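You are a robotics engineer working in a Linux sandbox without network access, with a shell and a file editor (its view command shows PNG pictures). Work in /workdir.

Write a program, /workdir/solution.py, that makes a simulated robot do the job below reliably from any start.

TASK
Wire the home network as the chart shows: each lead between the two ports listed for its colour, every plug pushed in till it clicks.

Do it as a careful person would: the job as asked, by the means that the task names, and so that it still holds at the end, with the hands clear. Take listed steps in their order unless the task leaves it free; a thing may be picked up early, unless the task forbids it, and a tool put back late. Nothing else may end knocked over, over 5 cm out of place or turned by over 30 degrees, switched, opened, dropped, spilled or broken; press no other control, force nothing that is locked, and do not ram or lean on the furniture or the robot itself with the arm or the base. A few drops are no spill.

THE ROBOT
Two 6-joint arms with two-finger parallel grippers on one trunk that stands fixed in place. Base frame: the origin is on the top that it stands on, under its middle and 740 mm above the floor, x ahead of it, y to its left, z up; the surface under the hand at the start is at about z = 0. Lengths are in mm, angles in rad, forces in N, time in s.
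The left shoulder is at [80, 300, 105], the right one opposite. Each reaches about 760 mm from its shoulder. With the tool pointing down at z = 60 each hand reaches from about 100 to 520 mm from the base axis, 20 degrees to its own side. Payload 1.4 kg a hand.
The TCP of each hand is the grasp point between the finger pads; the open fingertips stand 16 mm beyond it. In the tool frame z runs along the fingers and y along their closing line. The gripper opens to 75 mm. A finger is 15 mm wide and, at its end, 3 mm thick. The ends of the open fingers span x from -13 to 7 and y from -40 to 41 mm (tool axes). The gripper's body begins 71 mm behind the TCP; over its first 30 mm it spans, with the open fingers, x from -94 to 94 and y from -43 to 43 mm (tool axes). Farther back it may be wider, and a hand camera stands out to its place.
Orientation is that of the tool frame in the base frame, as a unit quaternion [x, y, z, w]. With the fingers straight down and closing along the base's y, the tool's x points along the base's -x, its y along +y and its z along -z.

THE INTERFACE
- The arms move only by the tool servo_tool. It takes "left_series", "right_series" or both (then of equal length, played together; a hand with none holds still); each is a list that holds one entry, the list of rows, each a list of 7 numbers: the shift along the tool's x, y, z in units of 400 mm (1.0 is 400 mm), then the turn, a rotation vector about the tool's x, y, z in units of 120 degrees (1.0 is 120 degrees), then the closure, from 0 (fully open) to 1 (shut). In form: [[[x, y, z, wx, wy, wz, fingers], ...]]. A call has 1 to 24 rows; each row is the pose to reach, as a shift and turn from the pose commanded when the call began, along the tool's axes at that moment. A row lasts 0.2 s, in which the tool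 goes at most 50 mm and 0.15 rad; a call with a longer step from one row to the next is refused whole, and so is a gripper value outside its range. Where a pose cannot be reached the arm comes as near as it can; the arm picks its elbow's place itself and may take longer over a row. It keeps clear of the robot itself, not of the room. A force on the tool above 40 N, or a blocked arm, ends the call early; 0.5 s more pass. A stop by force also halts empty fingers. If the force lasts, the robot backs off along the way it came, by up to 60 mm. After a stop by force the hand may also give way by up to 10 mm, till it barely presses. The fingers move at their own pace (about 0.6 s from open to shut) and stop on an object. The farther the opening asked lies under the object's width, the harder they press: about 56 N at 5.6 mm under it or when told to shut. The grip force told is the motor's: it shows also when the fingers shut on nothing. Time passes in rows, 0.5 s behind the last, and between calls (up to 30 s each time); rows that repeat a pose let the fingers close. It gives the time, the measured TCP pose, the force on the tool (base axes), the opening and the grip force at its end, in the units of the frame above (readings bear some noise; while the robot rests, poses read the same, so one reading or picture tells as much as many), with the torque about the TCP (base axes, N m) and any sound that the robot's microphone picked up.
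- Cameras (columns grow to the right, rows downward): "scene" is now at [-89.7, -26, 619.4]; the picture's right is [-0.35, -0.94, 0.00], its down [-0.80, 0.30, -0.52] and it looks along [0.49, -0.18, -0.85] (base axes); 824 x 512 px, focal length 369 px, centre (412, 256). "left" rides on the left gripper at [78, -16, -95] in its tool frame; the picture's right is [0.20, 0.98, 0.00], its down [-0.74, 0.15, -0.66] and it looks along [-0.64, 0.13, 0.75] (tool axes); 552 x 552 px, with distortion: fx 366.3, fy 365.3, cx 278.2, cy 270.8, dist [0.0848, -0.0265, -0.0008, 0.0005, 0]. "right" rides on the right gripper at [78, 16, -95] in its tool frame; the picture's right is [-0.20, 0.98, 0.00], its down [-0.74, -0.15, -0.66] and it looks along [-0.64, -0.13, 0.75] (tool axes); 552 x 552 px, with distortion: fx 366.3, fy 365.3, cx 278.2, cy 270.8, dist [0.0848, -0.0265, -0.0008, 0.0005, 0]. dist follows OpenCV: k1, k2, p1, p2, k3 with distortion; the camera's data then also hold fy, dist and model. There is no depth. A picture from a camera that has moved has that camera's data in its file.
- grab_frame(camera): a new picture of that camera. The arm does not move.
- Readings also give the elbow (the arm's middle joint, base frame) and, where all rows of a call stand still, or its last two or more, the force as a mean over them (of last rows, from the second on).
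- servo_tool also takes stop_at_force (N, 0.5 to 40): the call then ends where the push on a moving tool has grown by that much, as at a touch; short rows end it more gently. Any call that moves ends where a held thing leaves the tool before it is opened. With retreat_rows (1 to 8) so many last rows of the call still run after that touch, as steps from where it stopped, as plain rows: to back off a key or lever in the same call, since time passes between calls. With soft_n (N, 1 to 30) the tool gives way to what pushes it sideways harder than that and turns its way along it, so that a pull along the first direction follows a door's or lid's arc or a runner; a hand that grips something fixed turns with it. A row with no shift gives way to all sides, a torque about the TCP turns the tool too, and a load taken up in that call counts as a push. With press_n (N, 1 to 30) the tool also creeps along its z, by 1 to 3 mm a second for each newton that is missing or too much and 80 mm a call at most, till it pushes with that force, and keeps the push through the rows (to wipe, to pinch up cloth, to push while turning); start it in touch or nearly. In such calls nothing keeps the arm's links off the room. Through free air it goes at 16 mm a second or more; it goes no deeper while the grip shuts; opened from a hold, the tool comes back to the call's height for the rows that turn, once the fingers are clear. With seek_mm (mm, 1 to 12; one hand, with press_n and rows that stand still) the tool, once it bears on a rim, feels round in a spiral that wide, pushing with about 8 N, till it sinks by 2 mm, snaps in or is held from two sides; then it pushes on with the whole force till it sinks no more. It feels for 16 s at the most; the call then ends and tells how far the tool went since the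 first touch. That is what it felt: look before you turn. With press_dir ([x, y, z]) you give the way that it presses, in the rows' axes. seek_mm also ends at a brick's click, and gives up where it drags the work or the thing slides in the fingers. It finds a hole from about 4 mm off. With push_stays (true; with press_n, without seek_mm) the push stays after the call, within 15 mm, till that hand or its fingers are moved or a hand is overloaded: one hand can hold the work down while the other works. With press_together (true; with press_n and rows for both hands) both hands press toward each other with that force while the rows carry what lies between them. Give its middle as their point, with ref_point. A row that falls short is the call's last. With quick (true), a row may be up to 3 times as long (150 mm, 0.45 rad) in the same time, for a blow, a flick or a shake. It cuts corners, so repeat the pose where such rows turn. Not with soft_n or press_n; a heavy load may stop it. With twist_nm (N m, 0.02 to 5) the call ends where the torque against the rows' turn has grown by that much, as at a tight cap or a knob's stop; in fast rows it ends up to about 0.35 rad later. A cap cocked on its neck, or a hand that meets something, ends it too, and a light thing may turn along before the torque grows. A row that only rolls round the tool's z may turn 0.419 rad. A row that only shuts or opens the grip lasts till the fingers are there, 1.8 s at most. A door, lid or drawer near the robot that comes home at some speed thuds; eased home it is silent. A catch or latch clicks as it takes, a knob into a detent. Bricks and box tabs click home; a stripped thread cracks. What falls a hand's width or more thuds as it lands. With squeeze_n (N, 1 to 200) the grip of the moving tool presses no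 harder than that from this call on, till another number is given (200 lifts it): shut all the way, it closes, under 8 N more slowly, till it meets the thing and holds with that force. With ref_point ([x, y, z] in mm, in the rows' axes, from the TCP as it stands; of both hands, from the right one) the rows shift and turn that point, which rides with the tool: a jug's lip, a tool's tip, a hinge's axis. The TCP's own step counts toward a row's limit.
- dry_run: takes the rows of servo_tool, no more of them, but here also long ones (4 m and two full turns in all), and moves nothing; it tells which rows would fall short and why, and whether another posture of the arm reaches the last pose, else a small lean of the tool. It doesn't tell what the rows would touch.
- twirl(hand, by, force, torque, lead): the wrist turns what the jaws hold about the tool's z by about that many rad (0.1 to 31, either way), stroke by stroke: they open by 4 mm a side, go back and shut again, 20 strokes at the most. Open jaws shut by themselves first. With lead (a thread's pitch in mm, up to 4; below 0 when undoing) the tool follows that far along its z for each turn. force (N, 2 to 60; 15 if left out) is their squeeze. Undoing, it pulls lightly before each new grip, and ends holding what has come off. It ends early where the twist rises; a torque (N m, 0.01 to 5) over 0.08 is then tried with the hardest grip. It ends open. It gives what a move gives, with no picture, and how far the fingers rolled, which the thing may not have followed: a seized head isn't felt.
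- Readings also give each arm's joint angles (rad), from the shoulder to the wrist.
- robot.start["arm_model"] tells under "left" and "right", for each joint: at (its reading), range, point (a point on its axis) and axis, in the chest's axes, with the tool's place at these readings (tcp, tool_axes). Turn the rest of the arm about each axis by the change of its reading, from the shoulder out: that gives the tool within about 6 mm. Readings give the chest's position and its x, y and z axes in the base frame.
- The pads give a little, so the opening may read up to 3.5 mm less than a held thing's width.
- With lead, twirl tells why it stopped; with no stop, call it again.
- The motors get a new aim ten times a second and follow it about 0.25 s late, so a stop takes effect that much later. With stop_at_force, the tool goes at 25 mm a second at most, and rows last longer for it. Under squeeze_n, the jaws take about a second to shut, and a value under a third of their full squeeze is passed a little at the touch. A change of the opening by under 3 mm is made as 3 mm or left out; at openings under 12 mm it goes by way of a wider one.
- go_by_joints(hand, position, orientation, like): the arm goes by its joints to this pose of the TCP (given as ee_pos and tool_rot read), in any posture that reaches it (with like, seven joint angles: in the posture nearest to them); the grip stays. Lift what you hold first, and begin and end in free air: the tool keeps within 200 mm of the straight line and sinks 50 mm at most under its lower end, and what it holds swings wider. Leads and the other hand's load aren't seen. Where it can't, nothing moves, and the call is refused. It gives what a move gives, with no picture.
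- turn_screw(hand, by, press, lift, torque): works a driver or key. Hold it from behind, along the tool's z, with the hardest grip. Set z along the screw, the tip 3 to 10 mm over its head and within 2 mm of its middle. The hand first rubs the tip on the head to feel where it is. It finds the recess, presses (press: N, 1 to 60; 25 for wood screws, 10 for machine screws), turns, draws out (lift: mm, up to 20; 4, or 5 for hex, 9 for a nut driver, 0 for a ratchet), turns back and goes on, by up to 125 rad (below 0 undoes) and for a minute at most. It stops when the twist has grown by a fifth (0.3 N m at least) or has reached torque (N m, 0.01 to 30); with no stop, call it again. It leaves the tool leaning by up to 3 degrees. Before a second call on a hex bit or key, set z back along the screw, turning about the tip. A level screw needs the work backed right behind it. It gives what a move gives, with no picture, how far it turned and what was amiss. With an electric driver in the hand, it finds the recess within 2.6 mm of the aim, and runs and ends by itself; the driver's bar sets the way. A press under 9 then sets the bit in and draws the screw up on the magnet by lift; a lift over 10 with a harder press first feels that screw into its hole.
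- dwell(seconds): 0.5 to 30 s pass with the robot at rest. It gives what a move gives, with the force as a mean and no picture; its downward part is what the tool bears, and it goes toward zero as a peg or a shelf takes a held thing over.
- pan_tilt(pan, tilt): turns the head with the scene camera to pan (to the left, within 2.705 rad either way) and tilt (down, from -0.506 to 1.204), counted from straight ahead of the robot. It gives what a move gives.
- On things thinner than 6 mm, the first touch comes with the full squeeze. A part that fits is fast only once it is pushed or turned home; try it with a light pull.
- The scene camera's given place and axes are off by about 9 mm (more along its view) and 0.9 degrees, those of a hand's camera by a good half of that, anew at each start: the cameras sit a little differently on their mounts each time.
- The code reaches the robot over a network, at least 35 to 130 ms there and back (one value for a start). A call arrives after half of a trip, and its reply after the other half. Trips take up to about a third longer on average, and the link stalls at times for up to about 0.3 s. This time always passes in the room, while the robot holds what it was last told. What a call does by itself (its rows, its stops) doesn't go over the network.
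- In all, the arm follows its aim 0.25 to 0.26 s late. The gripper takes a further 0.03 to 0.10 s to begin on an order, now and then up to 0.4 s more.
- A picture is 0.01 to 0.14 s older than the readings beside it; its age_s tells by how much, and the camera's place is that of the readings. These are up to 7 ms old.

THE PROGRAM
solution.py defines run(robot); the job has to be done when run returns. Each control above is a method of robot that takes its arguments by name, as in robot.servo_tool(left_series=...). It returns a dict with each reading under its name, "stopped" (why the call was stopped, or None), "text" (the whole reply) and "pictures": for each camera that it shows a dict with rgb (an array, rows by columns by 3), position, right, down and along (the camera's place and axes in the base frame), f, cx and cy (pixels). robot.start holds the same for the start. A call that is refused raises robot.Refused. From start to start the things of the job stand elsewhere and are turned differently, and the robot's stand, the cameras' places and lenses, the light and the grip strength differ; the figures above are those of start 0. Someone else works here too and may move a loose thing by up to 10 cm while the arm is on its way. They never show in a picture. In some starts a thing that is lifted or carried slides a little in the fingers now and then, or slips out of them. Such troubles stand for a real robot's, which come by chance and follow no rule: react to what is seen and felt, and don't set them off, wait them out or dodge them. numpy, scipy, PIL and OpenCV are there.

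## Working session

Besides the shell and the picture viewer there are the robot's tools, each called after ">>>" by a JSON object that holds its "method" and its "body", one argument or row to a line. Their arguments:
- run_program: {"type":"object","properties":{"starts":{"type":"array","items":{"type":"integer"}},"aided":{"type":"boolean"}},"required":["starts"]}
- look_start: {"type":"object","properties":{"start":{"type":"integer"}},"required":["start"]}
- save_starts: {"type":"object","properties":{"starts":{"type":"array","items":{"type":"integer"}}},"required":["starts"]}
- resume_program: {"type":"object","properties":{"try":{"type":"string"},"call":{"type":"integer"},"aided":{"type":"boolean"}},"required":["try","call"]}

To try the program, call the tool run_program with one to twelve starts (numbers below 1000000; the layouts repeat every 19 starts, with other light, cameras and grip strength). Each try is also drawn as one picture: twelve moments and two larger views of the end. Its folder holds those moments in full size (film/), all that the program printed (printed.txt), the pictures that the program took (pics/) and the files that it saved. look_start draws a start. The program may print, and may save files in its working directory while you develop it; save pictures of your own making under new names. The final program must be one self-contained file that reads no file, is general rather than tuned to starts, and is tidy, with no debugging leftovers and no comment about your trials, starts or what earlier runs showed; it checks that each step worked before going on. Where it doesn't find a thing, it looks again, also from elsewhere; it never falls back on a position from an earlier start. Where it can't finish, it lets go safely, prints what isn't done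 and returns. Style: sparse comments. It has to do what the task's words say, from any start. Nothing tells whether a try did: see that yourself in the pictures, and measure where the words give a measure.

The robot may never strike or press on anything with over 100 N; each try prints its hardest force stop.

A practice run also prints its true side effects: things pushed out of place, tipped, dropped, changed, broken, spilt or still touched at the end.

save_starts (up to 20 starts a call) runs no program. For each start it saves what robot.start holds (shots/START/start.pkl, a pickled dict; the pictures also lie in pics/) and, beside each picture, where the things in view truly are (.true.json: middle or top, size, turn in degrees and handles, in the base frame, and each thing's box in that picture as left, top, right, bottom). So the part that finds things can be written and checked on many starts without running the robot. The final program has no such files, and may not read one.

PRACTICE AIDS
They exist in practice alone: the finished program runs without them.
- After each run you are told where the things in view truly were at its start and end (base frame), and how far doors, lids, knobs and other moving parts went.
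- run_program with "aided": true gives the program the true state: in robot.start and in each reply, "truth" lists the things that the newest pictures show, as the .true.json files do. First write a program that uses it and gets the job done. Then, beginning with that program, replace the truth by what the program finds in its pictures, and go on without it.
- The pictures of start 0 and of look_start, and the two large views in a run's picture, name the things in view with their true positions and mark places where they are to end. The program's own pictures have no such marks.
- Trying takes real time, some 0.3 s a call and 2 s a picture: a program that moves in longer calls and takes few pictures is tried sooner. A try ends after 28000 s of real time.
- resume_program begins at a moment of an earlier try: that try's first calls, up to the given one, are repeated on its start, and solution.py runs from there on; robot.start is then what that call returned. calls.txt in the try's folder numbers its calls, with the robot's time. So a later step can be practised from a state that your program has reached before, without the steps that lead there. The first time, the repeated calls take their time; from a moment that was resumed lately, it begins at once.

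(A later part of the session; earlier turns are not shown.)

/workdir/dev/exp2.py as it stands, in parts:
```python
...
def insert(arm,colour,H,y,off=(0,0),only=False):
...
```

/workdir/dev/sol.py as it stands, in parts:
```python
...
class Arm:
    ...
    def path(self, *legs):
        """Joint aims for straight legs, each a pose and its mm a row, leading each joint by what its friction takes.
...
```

```bash
cd /workdir && cat src/e_kin.py src/f_arm.py; cat dev/build.sh; cat dev/trace_.py; cat dev/view.py; cat dev/ov2.py
```

```text
# ---------------------------------------------------------------- kinematics

JOINTS = [0, 1, 3, 4, 5, 6]


class Chain:
    def __init__(self, model, chest):
        self.at = np.array(model["at"])[JOINTS]
        self.points = np.array(model["point"])[JOINTS] + chest
        self.axes = unit(np.array(model["axis"])[JOINTS])
        self.limits = np.array(model["range"])[JOINTS]
        self.tool = pose(Rotation.from_matrix(np.array(model["tool_axes"]).T).as_matrix(), model["tcp"] + chest)

    def forward(self, q):
        """The tool's pose and the Jacobian at the TCP."""
        T, axes, points = np.eye(4), [], []
        for axis, point, angle in zip(self.axes, self.points, q - self.at):
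            axes.append(T[:3, :3] @ axis)
            points.append(carry(T, point))
            rot = cv2.Rodrigues(axis * angle)[0]
            T = T @ pose(rot, point - rot @ point)
        T = T @ self.tool
        axes = np.array(axes)
        return T, np.vstack([np.cross(axes, T[:3, 3] - np.array(points)).T, axes.T])

    def inverse(self, T, q, zeros):
        """The joint angles for a pose, and how far they fall short of it."""
        scale = np.array([1, 1, 1, 150, 150, 150.0])
        for _ in range(50):
            now, J = self.forward(q + zeros)
            miss = scale * np.r_[T[:3, 3] - now[:3, 3], Rotation.from_matrix(T[:3, :3] @ now[:3, :3].T).as_rotvec()]
            if np.linalg.norm(miss) < 0.01:
                break
            J = J * scale[:, None]
            step = np.linalg.solve(J.T @ J + 20 * np.eye(6), J.T @ miss)
            q = np.clip(q + step * min(1, 0.4 / np.abs(step).max()), *self.limits.T)
        return q, np.linalg.norm(miss)


# ---------------------------------------------------------------- an arm

# How far friction and weight hold each joint off its aim, and the joints' springs (N mm a rad).
LAG = np.array([6.5, 17, 16, 15, 15, 14]) * 1e-3
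SAG = np.array([0, 2.5, 2.5, 0, 0, 0]) * 1e-3
SHAKE = LAG * [1, 1, -1, -1, 1, 1]
STIFFNESS = np.array([80, 80, 80, 11, 11, 11]) * 1e3
OPEN = 75.0
NEAREST = 175.0
DOWN = pose(np.diag([-1.0, 1.0, -1.0]))
# Spreads of the base's place, the joints' zeros, the tool's place and a part that changes from pose to pose.
DOUBT = np.r_[14, 8, 3, 0.005, 0.005, 0.025, [0.035] * 6, [1.0] * 3, [0.008] * 3, [1.3] * 3, [0.005] * 3]
PLAY = np.r_[[0.7] * 3, [0.003] * 3]
STRAIN = np.r_[[2.0] * 3, [0.008] * 3]


def hand_pose(position, yaw=0.0, tilt=0.0):
    """The tool with its fingers leaning forward by tilt."""
    return shift(*position) @ turn(yaw, -tilt) @ DOWN


def play(plans, **options):
    """Sends each arm's joint aims as rows, together, in as many calls as they need. False if a call was stopped."""
    plans = {arm: np.array([arm.aim] + arm.spaced(aims)) for arm, aims in plans.items()}
    count = max(len(aims) for aims in plans.values()) - 1
    for arm, aims in plans.items():
        at = np.linspace(0, len(aims) - 1, count + 1)[1:]
        plans[arm] = np.array([np.interp(at, np.arange(len(aims)), joint) for joint in aims.T]).T
    for first in range(0, count, 24):
        parts = {arm: aims[first:first + 24] for arm, aims in plans.items()}
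        series = {arm.side + "_series": [arm.rows(part)] for arm, part in parts.items()}
        reply = next(iter(plans)).robot.servo_tool(**series, **options)
        for arm, part in parts.items():
            arm.note(reply)
            arm.heard += str(reply.get("heard") or "")
            arm.aim = arm.q.copy() if reply["stopped"] else part[-1]
            arm.stopped |= bool(reply["stopped"])
        if reply["stopped"]:
            return False
    return True


class Arm:
    """Moves the fingers to poses in the row frame, and learns from the ports where they truly are."""

    def __init__(self, robot, side, base, plugged):
        self.robot, self.side, self.base, self.plugged = robot, side, base, plugged
        self.chain = Chain(robot.start["arm_model"][side], np.array(robot.start["chest position"]))
        self.foot = carry(base, self.chain.points[0])[:2]
        self.note(robot.start)
        self.aim = self.q.copy()
        self.opening, self.heard, self.stopped = OPEN, "", False
        self.held, self.colour = None, None
        self.told_mount = inv(self.chain.forward(self.q)[0]) @ View(robot.start["pictures"][side]).told
        self.mount = self.told_mount
        self.error, self.doubt = np.zeros(24), np.diag(DOUBT ** 2)
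        self.sighted_at = self.tool()

    def note(self, reply):
        self.reply = reply
        self.width = reply[self.side + "_width"]
        q = np.array(reply[self.side + "_joint angles"])[JOINTS]
        T, J = self.chain.forward(q)
        miss = np.array(reply[self.side + "_ee_pos"]) - T[:3, 3]
        self.q = q + J[:3].T @ np.linalg.solve(J[:3] @ J[:3].T + 1e4 * np.eye(3), miss)

    def tool(self, q=None, error=None):
        q, e = self.q if q is None else q, self.error if error is None else error
        return twist(e[:6]) @ self.base @ self.chain.forward(q + e[6:12])[0] @ twist(e[12:18] + e[18:])

    def joints(self, tool, near=None):
        """The readings at which the fingers are at this pose, and how far they fall short."""
        e = self.error
        T = inv(twist(e[:6]) @ self.base) @ tool @ inv(twist(e[12:18] + e[18:]))
        return self.chain.inverse(T, self.q if near is None else near, e[6:12])

    def reaches(self, tool):
        q, short = self.joints(tool, self.chain.at)
        room = np.minimum(q - self.chain.limits[:, 0], self.chain.limits[:, 1] - q).min()
        return short < 0.5 and room > 0.04 and np.linalg.norm(tool[:2, 3] - self.foot) > NEAREST

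    def rows(self, aims):
        origin, closure = inv(self.chain.forward(self.aim)[0]), float(np.clip(1 - self.opening / OPEN, 0, 1))
        units = [400] * 3 + [120 * DEG] * 3
        return [[*map(float, untwist(origin @ self.chain.forward(q)[0]) / units), closure] for q in aims]

    def play(self, aims, **options):
        return play({self: aims}, **options)

    def path(self, *legs):
        """Joint aims for straight legs, each a pose and its mm a row, leading each joint by what its friction takes.

        Gives the aims, and the angles that the joints should then have.
        """
        here, q = self.tool(), self.q
        lead = np.clip(self.aim - q + SAG, -LAG, LAG)
        aims, run = [], np.zeros(6)
        for target, pace in legs:
            way, spin = target[:3, 3] - here[:3, 3], untwist(inv(here) @ target)[3:]
            count = int(max(np.linalg.norm(way) / pace, np.linalg.norm(spin) / min(0.09, pace / 200))) + 1
            for k in np.arange(1, count + 1) / count:
                step = self.joints(shift(*k * way) @ here @ twist(np.r_[0, 0, 0, k * spin]), q)[0]
                run = np.where(run * (step - q) < 0, 0, run) + step - q
                lead = np.where(np.abs(run) > 0.002, np.sign(run) * LAG, lead)
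                aims.append(np.clip(step + lead - SAG, *self.chain.limits.T))
                q = step
            here = target
        return aims, q

    def move(self, *targets, pace=30.0, rest=2, settle=False):
        """Goes through these poses. To settle, a fading shake lets the joints slip to the middle of their friction's band."""
        aims, q = self.path(*[(target, pace) for target in targets])
        if settle:
            aims += [q - SAG + SHAKE * a * (-1) ** k for k, a in enumerate(np.linspace(1.9, 0.7, 8))] + [q - SAG]
        else:
            aims += aims[-1:] * rest
        return self.play(aims)

    def regain(self):
        """After a stop the robot's aim is not known. In free air, it is where the joints settle."""
        self.stopped = False
        self.play([self.aim + SHAKE * a * (-1) ** k for k, a in enumerate(np.linspace(2.2, 0.6, 12))] + [self.aim] * 2)
        self.aim = self.q - SAG

    def bearing(self, q, wrench):
        """How far the aims lie off the angles q for the held plug to press with this force and torque at its nose."""
        T, J = self.chain.forward(q + self.error[6:12])
        nose = T[:3, :3] @ self.held[:3]
        force, torque = nose[:, :3] @ wrench[:3], nose[:, :3] @ wrench[3:]
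        return J.T @ np.r_[force, np.cross(nose[:, 3], force) + torque] / STIFFNESS

    def spaced(self, aims):
        """The aims with more between them where a row would be too long."""
        out, last = [], self.aim
        for q in aims:
            d = untwist(inv(self.chain.forward(last)[0]) @ self.chain.forward(q)[0])
            count = int(max(np.linalg.norm(d[:3]) / 45, np.linalg.norm(d[3:]) / 0.135)) + 1
            out += [last + (q - last) * (k + 1) / count for k in range(count)]
            last = q
        return out

    def grip(self, opening, rows=3, **options):
        self.opening = opening
        return self.play([self.aim] * rows, **options)

    def picture(self):
        view = View(self.robot.grab_frame(camera=self.side)["pictures"][self.side])
        view.T = self.tool() @ self.mount
        hide_fingers(view, self.mount, self.width)
        balance(view)
        return view

    def look(self, learn=True):
        """A picture from the hand, placed by the ports where they show."""
        view = self.picture()
        for port, colour in self.plugged.items():
            hide_plug(view, colour, seat(port, shape_of(colour).nose[0]))
        clear = view.hidden.copy()
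        if self.held is not None:
            hide_plug(view, self.colour, self.tool() @ self.held)
        view.placed = self.sight(view, learn)
        view.hidden = clear
        return view

    def expect(self):
        """How the errors show in the tool's pose, and the spread of that pose."""
        here = self.tool()
        keep = np.r_[np.ones(18), [np.exp(-np.linalg.norm(here[:3, 3] - self.sighted_at[:3, 3]) / 120)] * 6]
        self.error = self.error * keep
        self.doubt = self.doubt * np.outer(keep, keep) + np.diag((1 - keep ** 2) * DOUBT ** 2)
        self.sighted_at = here = self.tool()
        H = np.array([untwist(inv(here) @ self.tool(error=self.error + 1e-5 * e)) / 1e-5 for e in np.eye(24)]).T
        return H, H @ self.doubt @ H.T + np.diag(PLAY ** 2)

    def sight(self, view, learn=True, start=None):
        """Sets the view's pose by the ports that it shows, and learns from that unless the arm is strained."""
        H, spread = self.expect()
        view.T = self.tool() @ self.mount
        loose = spread if learn else spread + np.diag(STRAIN ** 2)
        T, info, ports, cases = fit_row(view, view.T if start is None else start, view.T, loose, inv(self.mount),
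                                        [4, 3, 2, 1.5], 13 if start is None else 4)
        if ports.sum() < max(8, 0.45 * len(ports)) or ports.sum() + cases.sum() < 24:
            return False
        if learn:
            gain = self.doubt @ H.T @ np.linalg.inv(spread)
            self.error = self.error + gain @ untwist(inv(self.tool()) @ T @ inv(self.mount))
            self.doubt = self.doubt - gain @ (spread - np.linalg.inv(info)) @ gain.T
        view.T = T
        return True
cd /workdir; cat src/*.py > dev/sol.py
import pickle,time,sys,glob,numpy as np
np.set_printoptions(precision=2,suppress=True,linewidth=220)
class Handover(BaseException): pass
def entries(run):
    f=open(glob.glob(f'/workdir/runs/{run}*')[0]+'/log.pkl','rb')
    try:
        while 1: yield pickle.load(f)
    except (EOFError,pickle.UnpicklingError): return
def unpack(r):
    import cv2
    if r.get('pictures'): r={**r,'pictures':{c:{**p,'rgb':cv2.imdecode(p['rgb'],1) if p['rgb'].ndim<3 else p['rgb']} for c,p in r['pictures'].items()}}
    return r
class Proxy:
    """replay=(run,n): the first n calls are answered from that run's log; stop=True raises Handover after them."""
    def __init__(s,robot,replay=None,stop=False,out='log.pkl'):
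        s._r=robot; s.Refused=robot.Refused if robot else ZeroDivisionError; s.calls=0; s.n=0; s.upto=0; s.stop=stop; s.off=0
        if replay:
            s.src=entries(replay[0]); s.start=next(s.src)[2]; s.upto=replay[1]
        else: s.start=robot.start
        s.f=open(out,'wb'); s.put(('start',None,s.start))
    def put(s,e):
        pickle.dump(e,s.f); s.f.flush(); s.n+=1
    def __getattr__(s,name):
        def call(**kw):
            if s.calls<s.upto:
                e=next(s.src)
                while e[0] in('plug','note'): e=next(s.src)
                if e[0]!=name: raise SystemExit(f'REPLAY DIVERGED at call {s.calls+1}: {e[0]} vs {name}')
                if e[1]!=kw and not s.off: s.off=1; print('REPLAY ARGS DIFFER at call',s.calls+1)
                s.calls+=1; s.put(e)
                if 'refused' in e[2]: raise s.Refused(e[2]['refused'])
                s.last=unpack(e[2]); return s.last
            if s.stop:
                s.stop=False; print('HANDOVER'); raise Handover()
            s.calls+=1
            try: r=getattr(s._r,name)(**kw)
            except s.Refused as x: s.put((name,kw,{'refused':str(x)})); raise
            s.last=r
            rr={k:v for k,v in r.items() if k not in('truth',)}
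            if rr.get('pictures'):
                import cv2
                rr['pictures']={c:{**p,'rgb':cv2.imencode('.png',p['rgb'],[cv2.IMWRITE_PNG_COMPRESSION,1])[1]} for c,p in r['pictures'].items()}
            s.put((name,kw,rr))
            return r
        return call
import cv2,numpy as np,sys,glob,pickle
import os
if os.path.exists("/workdir/v/m.png") and os.getcwd().endswith("dev"): os.remove("/workdir/v/m.png")
_c={}
def log(run):
    if run not in _c:
        f=open(glob.glob(f'/workdir/runs/{run}*')[0]+'/log.pkl','rb');L=[]
        try:
            while 1: L.append(pickle.load(f))
        except (EOFError,pickle.UnpicklingError): pass
        _c[run]=L[0] if isinstance(L[0],list) else L
    return _c[run]
def pic(run,k,cam=None):
    P=log(run)[k][2]['pictures']
    p=P[cam] if cam else list(P.values())[0]
    if p['rgb'].ndim<3: p={**p,'rgb':cv2.imdecode(p['rgb'],1)}
    return p
def img(run,k,cam=None):
    im=pic(run,k,cam)['rgb'][:,:,::-1]
    return np.ascontiguousarray(im[::-1,::-1] if im.shape[0]==552 else im)
def crop(im,x,y,w,h,s):
    return cv2.resize(im[y:y+h,x:x+w],None,fx=s,fy=s,interpolation=cv2.INTER_CUBIC)
def tile(ims,cols,out='/workdir/v/m.png',labels=None):
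    H=max(i.shape[0] for i in ims);W=max(i.shape[1] for i in ims)
    ims=[cv2.copyMakeBorder(i,0,H-i.shape[0],0,W-i.shape[1],0) for i in ims]
    if labels:
        for i,l in zip(ims,labels): cv2.putText(i,str(l),(5,20),0,0.6,(0,255,255),2)
    while len(ims)%cols: ims.append(np.zeros_like(ims[0]))
    cv2.imwrite(out,np.vstack([np.hstack(ims[i:i+cols]) for i in range(0,len(ims),cols)]))
if __name__=='__main__':
    run=sys.argv[1];cols=int(sys.argv[2]);sc=float(sys.argv[3]);ks=[]
    for a in sys.argv[4:]:
        if '-' in a: lo,hi=map(int,a.split('-')); ks+=[k for k in range(lo,min(hi+1,len(log(run)))) if log(run)[k][2].get('pictures')]
        else: ks.append(int(a))
    ims=[img(run,k) for k in ks]
    ims=[cv2.resize(i,None,fx=sc*552/i.shape[1],fy=sc*552/i.shape[1],interpolation=cv2.INTER_AREA) for i in ims]
    tile(ims,cols,labels=ks)
from view import *
import sys
from sol import *
def overlay(run,k,zoom=None,size=None):
    L=log(run)
    while L[k][0]!='grab_frame':k-=1
    v=View(pic(run,k));im=img(run,k).copy();S=3
    notes=[e[2] for e in L if e[0]=='note' and e[1]==k];plugs=[e[2] for e in L if e[0]=='plug' and e[1]==k]
    im=cv2.resize(im,None,fx=S,fy=S,interpolation=cv2.INTER_CUBIC)
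    def dots(P,c):
        for u in v.project(P):
            if np.all(np.abs(u)<2000): cv2.circle(im,tuple(np.round((u+.5)*S-.5).astype(int)),1,c,-1)
    c=None
    for n in notes[:1]:
        v.T=n['T'];dots(ROW_EDGES[:,:3],(0,255,0))
        if n['held'] is not None and not plugs:
            P=v.T@inv(n['mount'])@n['held'];c=v.project(carry(P,[(-15,0,0)]))[0]
            col=[e[2]['colour'] for e in L[:k] if e[0]=='plug'][-1];dots(carry(P,plug_outline(shape_of(col),inv(v.T)@P)[:,:3]),(0,255,255))
        dots(carry(v.T@inv(n['mount']),finger_outline(n['width'])[:,:3]),(255,0,255))
    for p in plugs:
        v.T=p['T'];dots(carry(p['P'],plug_outline(shape_of(p['colour']),inv(v.T)@p['P'])[:,:3]),(0,0,255) if p['colour'] not in('red','orange') else (255,255,0));c=v.project(carry(p['P'],[(-15,0,0)]))[0]
    if zoom and c is not None:
        x,y=np.clip(np.round(c-zoom/2).astype(int),0,552-zoom)*S;im=im[y:y+zoom*S,x:x+zoom*S]
    return cv2.resize(im,(size,size),interpolation=cv2.INTER_AREA)
if __name__=='__main__':
    run,cols,zoom,size=sys.argv[1],int(sys.argv[2]),int(sys.argv[3]),int(sys.argv[4]);ks=sys.argv[5:]
    tile([overlay(*((a.split(':')[0],int(a.split(':')[1])) if ':' in a else (run,int(a))),zoom,size) for a in ks],cols,labels=ks)
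```

```bash
cd /workdir && sh dev/build.sh && python3 -c "
import sys; sys.path.insert(0,'dev')
import har"
```

```text
(no output)
```

>>> {"method": "run_program", "body": {
  "starts": [0,5]
}}

```text
start 0: the program crashed; ended at 606 s after 294 calls; force stops 6, the hardest at 42 N; side effects: none; picture: runs/028_start0/film.png
truly, at the start (base frame, mm): red patch lead middle [334.0, 148.0, 3.0]; red plug middle [429.0, 173.0, 6.0], turned -87.0 degrees; red plug middle [431.0, 133.0, 6.0], turned -87.0 degrees; yellow patch lead middle [327.0, 272.0, 3.0]; yellow plug middle [419.0, 305.0, 6.0], turned -83.0 degrees; yellow plug middle [424.0, 265.0, 6.0], turned -83.0 degrees; green patch lead middle [349.0, -147.0, 3.0]; green plug middle [441.0, -82.0, 6.0], turned -65.0 degrees; green plug middle [458.0, -118.0, 6.0], turned -65.0 degrees; orange patch lead middle [284.0, 70.0, 3.0]; orange plug middle [396.0, 84.0, 6.0], turned -93.0 degrees; orange plug middle [394.0, 44.0, 6.0], turned -93.0 degrees; blue patch lead middle [275.0, 3.0, 3.0]; blue plug middle [388.0, 8.0, 6.0], turned -98.0 degrees; blue plug middle [383.0, -32.0, 6.0], turned -98.0 degrees; pink patch lead middle [210.0, -282.0, 3.0]
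truly, at the end (base frame, mm): red patch lead middle [334.0, 148.0, 3.0]; red plug middle [429.0, 173.0, 6.0], turned -87.0 degrees; red plug middle [431.0, 133.0, 6.0], turned -87.0 degrees; yellow patch lead middle [327.0, 272.0, 3.0]; yellow plug middle [419.0, 305.0, 6.0], turned -83.0 degrees; yellow plug middle [424.0, 265.0, 6.0], turned -83.0 degrees; green patch lead middle [217.0, -109.0, 3.0]; green plug middle [312.0, -59.0, 6.0], turned -79.0 degrees; green plug middle [335.0, -103.0, 6.0], turned -79.0 degrees; orange patch lead middle [284.0, 70.0, 3.0]; orange plug middle [396.0, 84.0, 6.0], turned -93.0 degrees; orange plug middle [394.0, 44.0, 6.0], turned -93.0 degrees; blue patch lead middle [275.0, 3.0, 3.0]; blue plug middle [388.0, 8.0, 6.0], turned -98.0 degrees; blue plug middle [383.0, -32.0, 6.0], turned -98.0 degrees; pink patch lead middle [388.0, -176.0, 19.0]
plugged 4 mishaps 21 no click 2
Traceback (most recent call last):
  File "solution.py", line 4, in run
    def run(robot): har.main(robot)
                    ~~~~~~~~^^^^^^^
  File "/workdir/dev/har.py", line 70, in main
    job=Job(robot);job.run();job.overview()
                   ~~~~~~~^^
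  File "/workdir/dev/sol.py", line 1378, in run
    self.clear(step)
    ~~~~~~~~~~^^^^^^
  File "/workdir/dev/har.py", line 31, in g
    try: r=f(*a,**k)
           ~^^^^^^^^
  File "/workdir/dev/sol.py", line 1327, in clear
    own = min(k for k, (name, _) in enumerate(STEPS) if name == other and k > step)
ValueError: min() iterable argument is empty

start 5: the program crashed; ended at 475 s after 275 calls; force stops 1, the hardest at 48 N; side effects: none; picture: runs/028_start5/film.png
truly, at the start (base frame, mm): red patch lead middle [254.0, 249.0, 3.0]; red plug middle [353.0, 246.0, 6.0], turned -104.0 degrees; red plug middle [342.0, 207.0, 6.0], turned -104.0 degrees; yellow patch lead middle [259.0, 318.0, 3.0]; yellow plug middle [352.0, 349.0, 6.0], turned -84.0 degrees; yellow plug middle [357.0, 309.0, 6.0], turned -84.0 degrees; green patch lead middle [223.0, -99.0, 3.0]; green plug middle [310.0, -27.0, 6.0], turned -61.0 degrees; green plug middle [330.0, -62.0, 6.0], turned -61.0 degrees; orange patch lead middle [241.0, 150.0, 3.0]; orange plug middle [352.0, 170.0, 6.0], turned -90.0 degrees; orange plug middle [352.0, 130.0, 6.0], turned -90.0 degrees; blue patch lead middle [249.0, 69.0, 3.0]; blue plug middle [360.0, 88.0, 6.0], turned -91.0 degrees; blue plug middle [360.0, 48.0, 6.0], turned -90.0 degrees; pink patch lead middle [191.0, -215.0, 3.0]
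truly, at the end (base frame, mm): red patch lead middle [254.0, 249.0, 3.0]; red plug middle [353.0, 246.0, 6.0], turned -104.0 degrees; red plug middle [342.0, 207.0, 6.0], turned -104.0 degrees; yellow patch lead middle [259.0, 318.0, 3.0]; yellow plug middle [352.0, 349.0, 6.0], turned -84.0 degrees; yellow plug middle [357.0, 309.0, 6.0], turned -84.0 degrees; green patch lead middle [149.0, -38.0, 3.0]; green plug middle [256.0, -10.0, 6.0], turned -89.0 degrees; green plug middle [264.0, -49.0, 6.0], turned -87.0 degrees; orange patch lead middle [241.0, 150.0, 3.0]; orange plug middle [352.0, 170.0, 6.0], turned -90.0 degrees; orange plug middle [352.0, 130.0, 6.0], turned -90.0 degrees; blue patch lead middle [249.0, 69.0, 3.0]; blue plug middle [360.0, 88.0, 6.0], turned -91.0 degrees; blue plug middle [360.0, 48.0, 6.0], turned -90.0 degrees; pink patch lead middle [312.0, -249.0, 8.0]
plugged 4 mishaps 13 no click 1
Traceback (most recent call last):
  File "solution.py", line 4, in run
    def run(robot): har.main(robot)
                    ~~~~~~~~^^^^^^^
  File "/workdir/dev/har.py", line 70, in main
    job=Job(robot);job.run();job.overview()
                   ~~~~~~~^^
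  File "/workdir/dev/sol.py", line 1378, in run
    self.clear(step)
    ~~~~~~~~~~^^^^^^
  File "/workdir/dev/har.py", line 31, in g
    try: r=f(*a,**k)
           ~^^^^^^^^
  File "/workdir/dev/sol.py", line 1327, in clear
    own = min(k for k, (name, _) in enumerate(STEPS) if name == other and k > step)
ValueError: min() iterable argument is empty
```

```bash
cd /workdir && cut -c1-210 runs/028_start0/trace.txt | head -230
```

```text
  22    0  overview  -> None k=21
  22    0  clear 0
  22    0   locate green
  25    0   locate -> (<-26.1 -66.4 6.0 | 23 0 0>,<-8.7 -103.1 6.0 | 22 0 0>) 
  25    0   move_plug green <-26.1 -66.4 6.0 | 23 0 0> <-8.7 -103.1 6.0 | 22 0 0> (pink,black,teal,blue)
  28    0    overview  -> None k=27
  28    0    pick R green <-26.1 -66.4 6.0 | 23 0 0> (0.49,0.00)
  32    0     fit_plug -> (<-26.3 -65.8 4.9 | 25 -2 -1>,.,51/54) 
  32    0     finger_places -> (-31.00,0.00,24.80,5.46) 
  36    0     fit_plug -> (<-26.6 -65.7 5.1 | 26 -2 0>,.,45/50) 
  37   46     grip R 0 5 -> True w 12.9
  40    0      fit_plug -> (<-26.0 -66.9 5.3 | 25 -3 -0>,.,27/33) 
  40    0     refit R -> 0.82 held <30.3 -0.2 5.0 | 0 -3 0>
  42   52    lay R <-160.0 -56.0 6.0 | 0 0 0>
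  45   57   locate green
  48    0   locate -> (<-155.8 -49.3 6.0 | 10 0 0>,<-131.7 -93.4 6.0 | 9 0 0>) 
  48    0   locate purple
  51    0   locate -> (<-43.8 -174.8 6.0 | 1 0 0>,<-42.8 -215.3 6.0 | -0 0 0>) 
  51    0   move_plug purple <-43.8 -174.8 6.0 | 1 0 0> <-42.8 -215.3 6.0 | -0 0 0> (pink,black,teal,blue,green,orange)
  54    0    overview  -> None k=53
  54    0    pick R purple <-43.8 -174.8 6.0 | 1 0 0> (0.49,0.00)
  58    0     fit_plug -> (<-42.9 -175.2 3.9 | 1 -2 -0>,.,51/54) 
  58    0     finger_places -> (-31.00,0.00,24.80,5.46) 
  62    0     fit_plug -> (<-42.2 -174.8 3.8 | 2 -3 -1>,.,31/50) 
  63   73     grip R 0 5 -> True w 12.9
  66    0      fit_plug -> (<-42.3 -177.0 4.2 | 1 -3 -0>,.,24/33) 
  66    0     refit R -> 0.73 held <30.7 -0.4 4.9 | 0 -3 0>
  68   78    lay R <-168.0 -152.0 6.0 | 0 0 0>
  71   83   locate purple
  74    0   locate -> (<-165.9 -141.9 6.0 | 17 0 0>,<-136.9 -201.5 6.0 | 3 0 0>) 
  74    0  plug_end pink 0
  74    0   locate pink
  77    0   locate -> (<-155.7 -224.8 6.0 | 11 0 0>,<-146.0 -263.1 6.0 | 11 0 0>) 
  77    0   pick R pink <-146.0 -263.1 6.0 | 11 0 0> (0.49,0.00)
  81    0    fit_plug -> (<-143.9 -263.3 2.3 | 14 -2 -1>,.,34/54) 
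  81    0    finger_places -> (-31.00,0.00,24.80,5.46) 
  85    0    fit_plug -> (<-140.5 -264.1 1.1 | 12 -3 -3>,.,32/51) 
  86   96    grip R 0 5 -> True w 13.3
  89    0     fit_plug -> (<-140.2 -264.9 1.4 | 15 -3 -0>,.,26/33) 
  89    0    refit R -> 0.79 held <34.1 -0.9 4.1 | 0 -4 0>
  91  101   plug_in R panel E
  95    0      fit_plug -> (<-9.7 -298.8 29.8 | -0 -0 -0>,.,31/33) 
  95    0     refit R -> 0.94 held <34.1 -0.9 4.3 | 0 -4 -0>
  95    0    offset R panel E -> [-9.74 -0.96 1.88] 
  98    0    offset R panel E -> [4.13 -0.34 0.78] 
  99  109    rock R panel E 12 5 2 -> True -267.0 
 101    0    offset R panel E -> [4.16 -0.39 0.63] 
 102  113    rock R panel E 16 9.00 -> True -316.0 
 103  118    rock R panel E 20 12.00 -> True -396.0 
 104  122    rock R panel E 25 13.00 -> True -396.0 
 105  126    rock R panel E 25 13.00 -> True -398.0 
 106  130    rock R panel E 30 13.00 -> True -400.0 
 107  134    rock R panel E 30 13.00 -> True -402.0 
 108  139    rock R panel E 30 13.00 -> True -403.0 
 109  143    rock R panel E 30 13.00 -> True -404.0 
 112    0    offset R panel E -> [13.86 -0.85 -1.98] 
 114  148   plug_in MISHAP no click
 114  148  plug_end MISHAP no click
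 114  148  plug_end pink 1
 114  148   locate pink
 117    0   locate -> (<-117.3 -161.5 6.0 | 63 0 0>) 
 117    0   move_plug pink <-117.3 -161.5 6.0 | 63 0 0> None
 120    0    overview  -> None k=119
 120    0    pick R pink <-117.3 -161.5 6.0 | 63 0 0> (0.49,0.00)
 124    0     fit_plug -> (<-112.6 -159.1 3.2 | 63 -1 -1>,.,54/54) 
 124    0     finger_places -> (-69.00,-0.25,17.30,5.46) 
 126  163     grip R 0 5 -> True w 3.5
 128  169    lay R <-120.0 -160.0 6.0 | 0 0 0>
 131  174  plug_end pink 2
 131  174   locate pink
 134    0   locate -> (<-140.0 -122.1 6.0 | 54 0 0>) 
 134    0   pick R pink <-140.0 -122.1 6.0 | 54 0 0> (0.49,0.00)
 138    0    fit_plug -> (<-138.8 -120.6 1.1 | 55 4 -0>,.,51/52) 
 138    0    finger_places -> (-31.00,-3.25,18.30,-0.75) 
 138    0   pick MISHAP no room for the fingers
 138    0  plug_end MISHAP no room for the fingers
 138    0  plug_end pink 3
 138    0   locate pink
 141    0   locate -> (<-139.7 -121.9 6.0 | 52 0 0>) 
 141    0   move_plug pink <-139.7 -121.9 6.0 | 52 0 0> None
 144    0    overview  -> None k=143
 144    0    pick R pink <-139.7 -121.9 6.0 | 52 0 0> (0.49,0.00)
 148    0     fit_plug -> (<-138.7 -120.6 1.1 | 55 4 -1>,.,48/52) 
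 148    0     finger_places -> (-59.00,-0.50,18.80,4.71) 
 150  198     grip R 0 5 -> True w 5.6
 152  203    lay R <-112.0 -136.0 6.0 | 0 0 0>
 155  208  plug_end pink 4
 155  208   locate pink
 158    0   locate -> (<-94.2 -121.7 6.0 | 42 0 0>) 
 158    0   pick R pink <-94.2 -121.7 6.0 | 42 0 0> (0.49,0.00)
 162    0    fit_plug -> (<-92.9 -120.9 1.2 | 40 6 0>,.,50/51) 
 162    0    finger_places -> (-31.00,0.00,24.80,5.46) 
 166    0    fit_plug -> (<-91.9 -120.5 0.4 | 40 7 -1>,.,40/43) 
 167  220    grip R 0 5 -> True w 13.3
 170    0     fit_plug -> (<-89.7 -122.7 0.6 | 39 7 -1>,.,16/24) 
 170    0    refit R -> 0.67 held <32.6 -0.6 2.4 | -0 7 0>
 172  226   plug_in R switch 6
 176    0      fit_plug -> (<-12.1 -45.7 25.9 | 1 -0 -0>,.,23/25) 
 176    0     refit R -> 0.92 held <32.7 -0.4 2.5 | 0 7 0>
 176    0    offset R switch 6 -> [-12.15 1.12 -1.97] 
 179    0    offset R switch 6 -> [3.29 -0.51 -0.32] 
 180  234    rock R switch 6 12 5 2 -> True -189.0 
 182    0    offset R switch 6 -> [8.17 -0.32 -0.28] 
 183  238    rock R switch 6 16 9.00 -> True -249.0 
 184  242    rock R switch 6 20 12.00 -> True -323.0 
 185  247    rock R switch 6 25 13.00 -> True -407.0 snap
 188    0    offset R switch 6 -> [14.23 -0.31 -0.56] 
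 190  251  plug_end teal 0
 190  251   locate teal
 193    0   locate -> (<-122.9 -426.1 6.0 | -3 0 0>,<-124.5 -466.3 6.0 | -4 0 0>) 
 193    0   pick R teal <-122.9 -426.1 6.0 | -3 0 0> (0.49,0.00)
 197    0    fit_plug -> (<-122.6 -426.4 4.0 | -3 -2 -0>,.,54/54) 
 197    0    finger_places -> (-28.00,-1.00,22.80,3.55) 
 201    0    fit_plug -> (<-122.2 -426.3 3.6 | -2 -2 -0>,.,40/50) 
 202  264    grip R 0 5 -> True w 12.9
 205    0     fit_plug -> (<-121.6 -428.0 3.5 | -2 -3 0>,.,26/33) 
 205    0    refit R -> 0.79 held <29.7 -0.2 5.1 | 0 -3 0>
 207  270   plug_in R switch 8
 211    0      fit_plug -> (<-10.2 -106.5 27.9 | 1 -0 -1>,.,29/33) 
 211    0     refit R -> 0.88 held <29.9 -0.3 5.2 | 0 -3 -0>
 211    0    offset R switch 8 -> [-10.18 2.66 -0.01] 
 214    0    offset R switch 8 -> [3.41 0.06 -0.28] 
 215  278    rock R switch 8 12 5 2 -> True -229.0 
 217    0    offset R switch 8 -> [7.71 -0.09 -0.39] 
 218  282    rock R switch 8 16 9.00 -> True -296.0 
 219  286    rock R switch 8 20 12.00 -> True -383.0 
 220  291    rock R switch 8 25 13.00 -> True -423.0 
 221  295    rock R switch 8 25 13.00 -> True -424.0 
 222  299    rock R switch 8 30 13.00 -> True -426.0 
 223  303    rock R switch 8 30 13.00 -> True -427.0 
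 224  308    rock R switch 8 30 13.00 -> True -427.0 
 225  312    rock R switch 8 30 13.00 -> True -428.0 
 228    0    offset R switch 8 -> [9.33 -0.27 -0.62] 
 230  316   plug_in MISHAP no click
 230  316  plug_end MISHAP no click
 230  316  clear 2
 230  316   locate teal
 233    0   locate -> (<-176.8 -405.0 6.0 | -86 0 0>) 
 233    0  plug_end black 0
 233    0   locate black
 236    0   locate -> (<-45.4 -327.2 4.5 | -1 0 0>,<-40.5 -365.2 4.5 | -2 0 0>) 
 236    0   pick R black <-40.5 -365.2 4.5 | -2 0 0> (0.49,0.00)
 240    0    fit_plug -> (<-37.3 -365.4 2.2 | -0 -1 0>,.,44/47) 
 240    0    finger_places -> (-26.20,0.00,26.80,5.46) 
 244    0    fit_plug -> (<-36.2 -365.5 2.2 | -1 -1 0>,.,42/47) 
 245  331    grip R 0 5 -> True w 15.0
 248    0     fit_plug -> (<-35.5 -365.9 1.8 | -0 -2 -0>,.,23/31) 
 248    0    refit R -> 0.74 held <28.4 -0.4 2.1 | -0 -2 0>
 250  335   plug_in R backup USB
 254    0      fit_plug -> (<-12.5 -468.2 24.8 | -0 0 1>,.,18/31) 
 254    0     refit R -> 0.58 held <28.5 -0.3 2.2 | -0 -2 0>
 254    0    offset R backup USB -> [-12.51 -0.43 -3.13] 
 257    0    offset R backup USB -> [1.61 0.93 -1.46] 
 258  343    rock R backup USB 12 5 2 -> True -238.0 
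 260    0    offset R backup USB -> [4.94 -0.12 -1.03] 
 261  348    rock R backup USB 16 4.10 -> True -314.0 
 262  352    rock R backup USB 20 7.10 -> True -378.0 snap
 265    0    offset R backup USB -> [8.61 -0.10 -0.96] 
 267  357  plug_end black 0
 267  357   locate black
 270    0   locate -> (<-39.7 -342.9 4.5 | -147 0 0>) 
 270    0   move_plug black <-39.7 -342.9 4.5 | -147 0 0> None
 273    0    overview  -> None k=272
 273    0    pick R black <-39.7 -342.9 4.5 | -147 0 0> (0.14,3.14)
 274  372     regain R
 278    0     fit_plug -> (<-37.6 -339.3 4.3 | -160 -0 -1>,.,40/46) 
 278    0     finger_places -> (-14.20,-0.50,25.80,4.51) 
 279  379     play -> False STOP stopped in row 14 (right hand): the force on the tool passed its limit at 41 N (the readings are from after the stop); the commanded pose is now the m
 282    0     fit_plug -> (<-36.8 -339.1 3.2 | -160 -0 -0>,.,39/46) 
 283  381     grip R 0 5 -> True w 0.0
 285  383     regain R
 286  386    pick MISHAP the grip missed
 286  386   move_plug MISHAP the grip missed
 286  386  plug_end MISHAP the grip missed
 286  386  plug_end black 1
 286  386   locate black
 289    0   locate -> (<-42.4 -334.3 4.5 | -180 0 0>) 
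 289    0   move_plug black <-42.4 -334.3 4.5 | -180 0 0> None
 292    0    overview  -> None k=291
 292    0    pick R black <-42.4 -334.3 4.5 | -180 0 0> (0.14,3.14)
 296    0     fit_plug -> (<-36.9 -339.1 3.5 | -160 -1 1>,.,35/46) 
 296    0     finger_places -> (-14.20,-0.75,25.30,4.03) 
 297  406     regain R
 299  413     play -> False STOP stopped in row 13 (right hand): the force on the tool passed its limit at 42 N (the readings are from after the stop); the commanded pose is now the m
 302    0     fit_plug -> (<-36.7 -339.1 3.1 | -160 -0 0>,.,40/46) 
 303  415     grip R 0 5 -> True w 0.0
 305  417     regain R
 306  420    pick MISHAP the grip missed
 306  420   move_plug MISHAP the grip missed
 306  420  plug_end MISHAP the grip missed
 306  420  plug_end black 2
 306  420   locate black
 309    0   locate -> (<-41.5 -332.6 4.5 | 178 0 0>) 
 309    0   move_plug black <-41.5 -332.6 4.5 | 178 0 0> None
 312    0    overview  -> None k=311
 312    0    pick R black <-41.5 -332.6 4.5 | 178 0 0> (0.14,3.14)
 313  436     regain R
 317    0     fit_plug -> (<-40.3 -327.2 5.1 | -180 0 0>,.,16/46) 
 317    0     finger_places -> (-14.20,0.00,26.80,5.46) 
 321    0     look R False -> . NOT PLACED
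 322    0     fit_plug -> (<-42.1 -326.0 3.5 | -175 -0 1>,.,16/46) 
 323  448     grip R 0 5 -> True w 0.0
 325  450    pick MISHAP the grip missed
 325  450   move_plug MISHAP the grip missed
 325  450  plug_end MISHAP the grip missed
 325  450  plug_end black 3
 325  450   locate black
 326  452    regain R
 329    0   locate -> (<-34.7 -331.4 4.5 | -180 0 0>) 
 329    0   move_plug black <-34.7 -331.4 4.5 | -180 0 0> None
 332    0    overview  -> None k=331
 332    0    pick R black <-34.7 -331.4 4.5 | -180 0 0> (0.14,3.14)
 333  468     regain R
 337    0     fit_plug -> (<-39.1 -328.6 3.0 | -178 -0 -0>,.,17/46) 
 337    0     finger_places -> (-14.20,0.00,26.80,5.46) 
 339  479     play -> False STOP stopped in row 13 (right hand): the force on the tool passed its limit at 41 N (the readings are from after the stop); the commanded pose is now the m
 342    0     fit_plug -> (<-38.7 -329.6 2.2 | -176 -0 -0>,.,18/46) 
 343  480     grip R 0 5 -> True w 0.0
 345  483     regain R
 346  486    pick MISHAP the grip missed
 346  486   move_plug MISHAP the grip missed
 346  486  plug_end MISHAP the grip missed
 346  486  plug_end black 4
 346  486   locate black
 349    0   locate -> (<-39.9 -333.5 4.5 | -180 0 0>) 
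 349    0   move_plug black <-39.9 -333.5 4.5 | -180 0 0> None
 352    0    overview  -> None k=351
 352    0    pick R black <-39.9 -333.5 4.5 | -180 0 0> (0.14,3.14)
 353  499     play -> False STOP stopped in row 10 (right hand): the force on the tool passed its limit at 40 N (the readings are from after the stop); the commanded pose is now the m
 353  499     regain R
```

View /workdir/runs/028_start0/film.png

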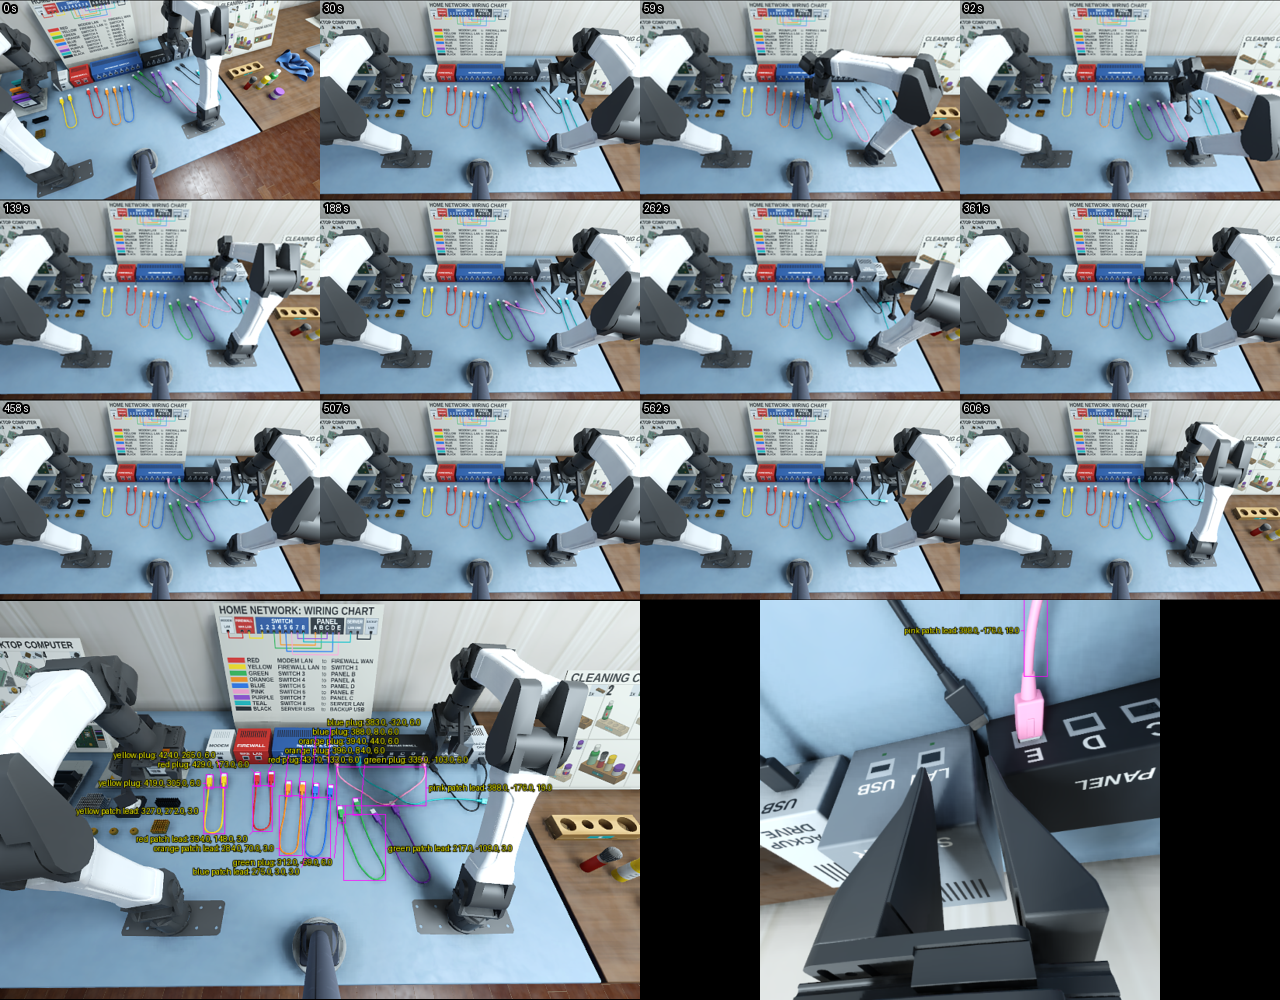

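```bash
cd /workdir && cut -c1-170 runs/028_start5/trace.txt | grep -v "fit_plug\|overview\|finger_places" | head -170
```

```text
  22    0  clear 0
  22    0   locate green
  25    0   locate -> (<-109.1 -60.4 6.0 | 28 0 0>,<-89.3 -94.9 6.0 | 27 0 0>) 
  25    0   move_plug green <-109.1 -60.4 6.0 | 28 0 0> <-89.3 -94.9 6.0 | 27 0 0> (pink,black,teal,blue)
  28    0    pick R green <-109.1 -60.4 6.0 | 28 0 0> (0.49,0.00)
  37   45     grip R 0 5 -> True w 13.1
  40    0     refit R -> 0.97 held <31.2 -0.1 5.4 | -0 -3 -0>
  42   50    lay R <-160.0 -56.0 6.0 | 0 0 0>
  45   55   locate green
  48    0   locate -> (<-161.0 -54.2 6.0 | 1 0 0>,<-152.2 -92.5 6.0 | 2 0 0>) 
  48    0   locate purple
  51    0   locate -> (<-29.6 -197.8 6.0 | -4 0 0>,<-32.1 -237.9 6.0 | -4 0 0>) 
  51    0   move_plug purple <-32.1 -237.9 6.0 | -4 0 0> <-29.6 -197.8 6.0 | -4 0 0> (pink,black,teal,blue,green,orange)
  54    0    pick R purple <-32.1 -237.9 6.0 | -4 0 0> (0.49,0.00)
  63   72     grip R 0 5 -> True w 13.0
  66    0     refit R -> 0.67 held <30.8 0.0 5.5 | 0 -3 0>
  68   76    lay R <-160.0 -224.0 6.0 | 0 0 0>
  71   81   locate purple
  74    0   locate -> (<-159.8 -203.4 6.0 | -4 0 0>,<-161.4 -224.3 6.0 | 0 0 0>) 
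  74    0  plug_end pink 0
  74    0   locate pink
  77    0   locate -> (<-178.8 -250.8 6.0 | 174 0 0>,<-112.4 -257.7 6.0 | -7 0 0>) 
  77    0   pick R pink <-112.4 -257.7 6.0 | -7 0 0> (0.49,0.00)
  86   94    grip R 0 5 -> True w 13.0
  89    0    refit R -> 0.88 held <33.1 0.0 5.3 | 0 -4 -0>
  91   98   plug_in R panel E
  95    0     refit R -> 0.71 held <33.1 0.1 5.5 | 1 -4 -0>
  95    0    offset R panel E -> [-9.95 0.09 1.12] 
  98    0    offset R panel E -> [2.72 0.47 -0.11] 
  99  106    rock R panel E 12 5 2 -> True -249.0 
 101    0    offset R panel E -> [7.67 0.07 -0.13] 
 102  110    rock R panel E 16 9.00 -> True -326.0 
 103  114    rock R panel E 20 12.00 -> True -405.0 snap
 106    0    offset R panel E -> [13.31 0.18 -0.53] 
 108  119  plug_end pink 0
 108  119   locate pink
 114    0   locate -> (<-29.0 -308.7 6.0 | 9 0 0>) 
 114    0   pick R pink <-29.0 -308.7 6.0 | 9 0 0> (0.49,0.00)
 118    0   pick MISHAP the plug is not there
 118    0  plug_end MISHAP the plug is not there
 118    0  plug_end pink 1
 118    0   locate pink
 121    0   locate -> (<-1.6 -305.0 6.0 | 9 0 0>) 
 121    0   move_plug pink <-1.6 -305.0 6.0 | 9 0 0> None
 124    0    pick R pink <-1.6 -305.0 6.0 | 9 0 0> (0.49,0.00)
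 133  141     grip R 0 5 -> True w 13.4
 136    0     refit R -> 0.04 held <32.5 0.5 -14.8 | -1 2 -0>
 137  142     regain R
 139  147    play -> False STOP stopped in row 3 (right hand): the force on the tool passed its limit at 48 N (the readings are from after the stop); the commanded pose i
 139  147    regain R
 140  150   move_plug MISHAP the arm was stopped
 140  150  plug_end MISHAP the arm was stopped
 140  150  lay R <-25.0 -294.3 6.0 | 0 0 0>
 141  152   regain R
 144  159  plug_end pink 2
 144  159   locate pink
 145  161    regain R
 151    0   locate -> (<-71.7 -296.9 6.0 | -177 0 0>) 
 151    0   move_plug pink <-71.7 -296.9 6.0 | -177 0 0> None
 154    0    pick R pink <-71.7 -296.9 6.0 | -177 0 0> (0.14,3.14)
 158    0    pick MISHAP the plug is not there
 158    0   move_plug MISHAP the plug is not there
 158    0  plug_end MISHAP the plug is not there
 158    0  plug_end pink 3
 158    0   locate pink
 161    0   locate -> (<-77.9 -295.8 6.0 | -177 0 0>) 
 161    0   move_plug pink <-77.9 -295.8 6.0 | -177 0 0> None
 164    0    pick R pink <-77.9 -295.8 6.0 | -177 0 0> (0.14,3.14)
 174  208     grip R 0 5 -> True w 5.4
 176  211    pick MISHAP the grip missed
 176  211   move_plug MISHAP the grip missed
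 176  211  plug_end MISHAP the grip missed
 176  211  plug_end pink 4
 176  211   locate pink
 203    0   locate MISHAP no plug in sight
 203    0  plug_end MISHAP no plug in sight
 203    0  plug_end pink 5
 203    0   locate pink
 226    0   locate MISHAP no plug in sight
 226    0  plug_end MISHAP no plug in sight
 226    0  plug_end pink 6
 226    0   locate pink
 249    0   locate MISHAP no plug in sight
 249    0  plug_end MISHAP no plug in sight
 249    0  plug_end pink 7
 249    0   locate pink
 272    0   locate MISHAP no plug in sight
 272    0  plug_end MISHAP no plug in sight
 272    0  plug_end pink 8
 272    0   locate pink
 285    0   locate -> (<-0.8 -302.4 6.0 | -3 0 0>) 
 285    0   pick R pink <-0.8 -302.4 6.0 | -3 0 0> (0.49,0.00)
 289    0   pick MISHAP the plug is not there
 289    0  plug_end MISHAP the plug is not there
 289    0  plug_end teal 0
 289    0   locate teal
 292    0   locate -> (<-23.4 -455.0 6.0 | -4 0 0>,<-26.7 -495.6 6.0 | -5 0 0>) 
 292    0   pick R teal <-23.4 -455.0 6.0 | -4 0 0> (0.49,0.00)
 301  337    grip R 0 5 -> True w 13.0
 304    0    refit R -> 0.63 held <32.6 -0.1 4.9 | 0 -2 0>
 306  343   plug_in R switch 8
 310    0     refit R -> 0.83 held <32.6 -0.1 5.0 | 1 -3 -0>
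 310    0    offset R switch 8 -> [-14.12 2.38 -0.50] 
 313    0    offset R switch 8 -> [0.48 1.78 1.45] 
 316    0    offset R switch 8 -> [2.65 -0.39 -0.25] 
 317  354    rock R switch 8 12 5 2 -> True -188.0 
 319    0    offset R switch 8 -> [8.51 -0.19 -0.28] 
 320  358    rock R switch 8 16 9.00 -> True -256.0 
 321  362    rock R switch 8 20 12.00 -> True -333.0 snap
 324    0    offset R switch 8 -> [13.13 -0.24 -0.44] 
 326  367  clear 2
 326  367  plug_end black 0
 326  367   locate black
 329    0   locate -> (<-34.0 -334.9 4.5 | -7 0 0>,<-31.0 -365.4 4.5 | -8 0 0>) 
 329    0   pick R black <-31.0 -365.4 4.5 | -8 0 0> (0.49,0.00)
 338  378    grip R 0 5 -> True w 14.6
 341    0    refit R -> 0.84 held <30.6 -0.5 2.1 | 0 -3 0>
 343  382   plug_in R backup USB
 347    0     refit R -> 0.62 held <30.4 -0.9 2.2 | 0 -3 0>
 347    0    offset R backup USB -> [-13.77 -0.80 -2.61] 
 350    0    offset R backup USB -> [2.59 -0.36 0.11] 
 351  390    rock R backup USB 12 5 2 -> True -239.0 
 353    0    offset R backup USB -> [6.75 -0.78 0.02] 
 354  395    rock R backup USB 16 4.10 -> True -316.0 
 355  399    rock R backup USB 20 7.10 -> True -391.0 
 356  403    rock R backup USB 25 8.10 -> True -406.0 
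 357  408    rock R backup USB 25 8.10 -> True -399.0 snap
 360    0    offset R backup USB -> [11.92 -0.82 0.89] 
 362  412  plug_end black 0
 362  412   locate black
 365    0   locate -> (<-42.0 -342.9 4.4 | 36 0 0>) 
 365    0   pick R black <-42.0 -342.9 4.4 | 36 0 0> (0.56,0.00)
 374  424    grip R 0 5 -> True w 14.6
 377    0    refit R -> 0.88 held <27.8 -0.2 -0.4 | 0 3 -0>
 379  428   plug_in R server USB
 383    0     refit R -> 0.59 held <27.8 -0.2 -0.3 | 0 3 -0>
 383    0    offset R server USB -> [-11.76 1.17 -1.84] 
 386    0    offset R server USB -> [3.18 0.24 -1.36] 
 387  436    rock R server USB 12 5 2 -> True -236.0 
 389    0    offset R server USB -> [4.70 -0.18 -1.38] 
 390  441    rock R server USB 16 4.10 -> True -317.0 
 391  445    rock R server USB 20 7.10 -> True -398.0 
 392  450    rock R server USB 25 8.10 -> True -410.0 
 393  454    rock R server USB 25 8.10 -> True -410.0 
 394  458    rock R server USB 30 8.10 -> True -410.0 
 395  462    rock R server USB 30 8.10 -> True -410.0 
 396  466    rock R server USB 30 8.10 -> True -410.0 
 397  470    rock R server USB 30 8.10 -> True -410.0 
 400    0    offset R server USB -> [6.17 -0.09 -1.21] 
 402  475   plug_in MISHAP no click
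 402  475  plug_end MISHAP no click
 402  475  clear 3
```

```bash
cd /workdir/dev && python3 ov2.py 028_start0 4 220 390 89 95 98 101 112 176 182 188 211 214 217 228
```

```text
(no output)
```

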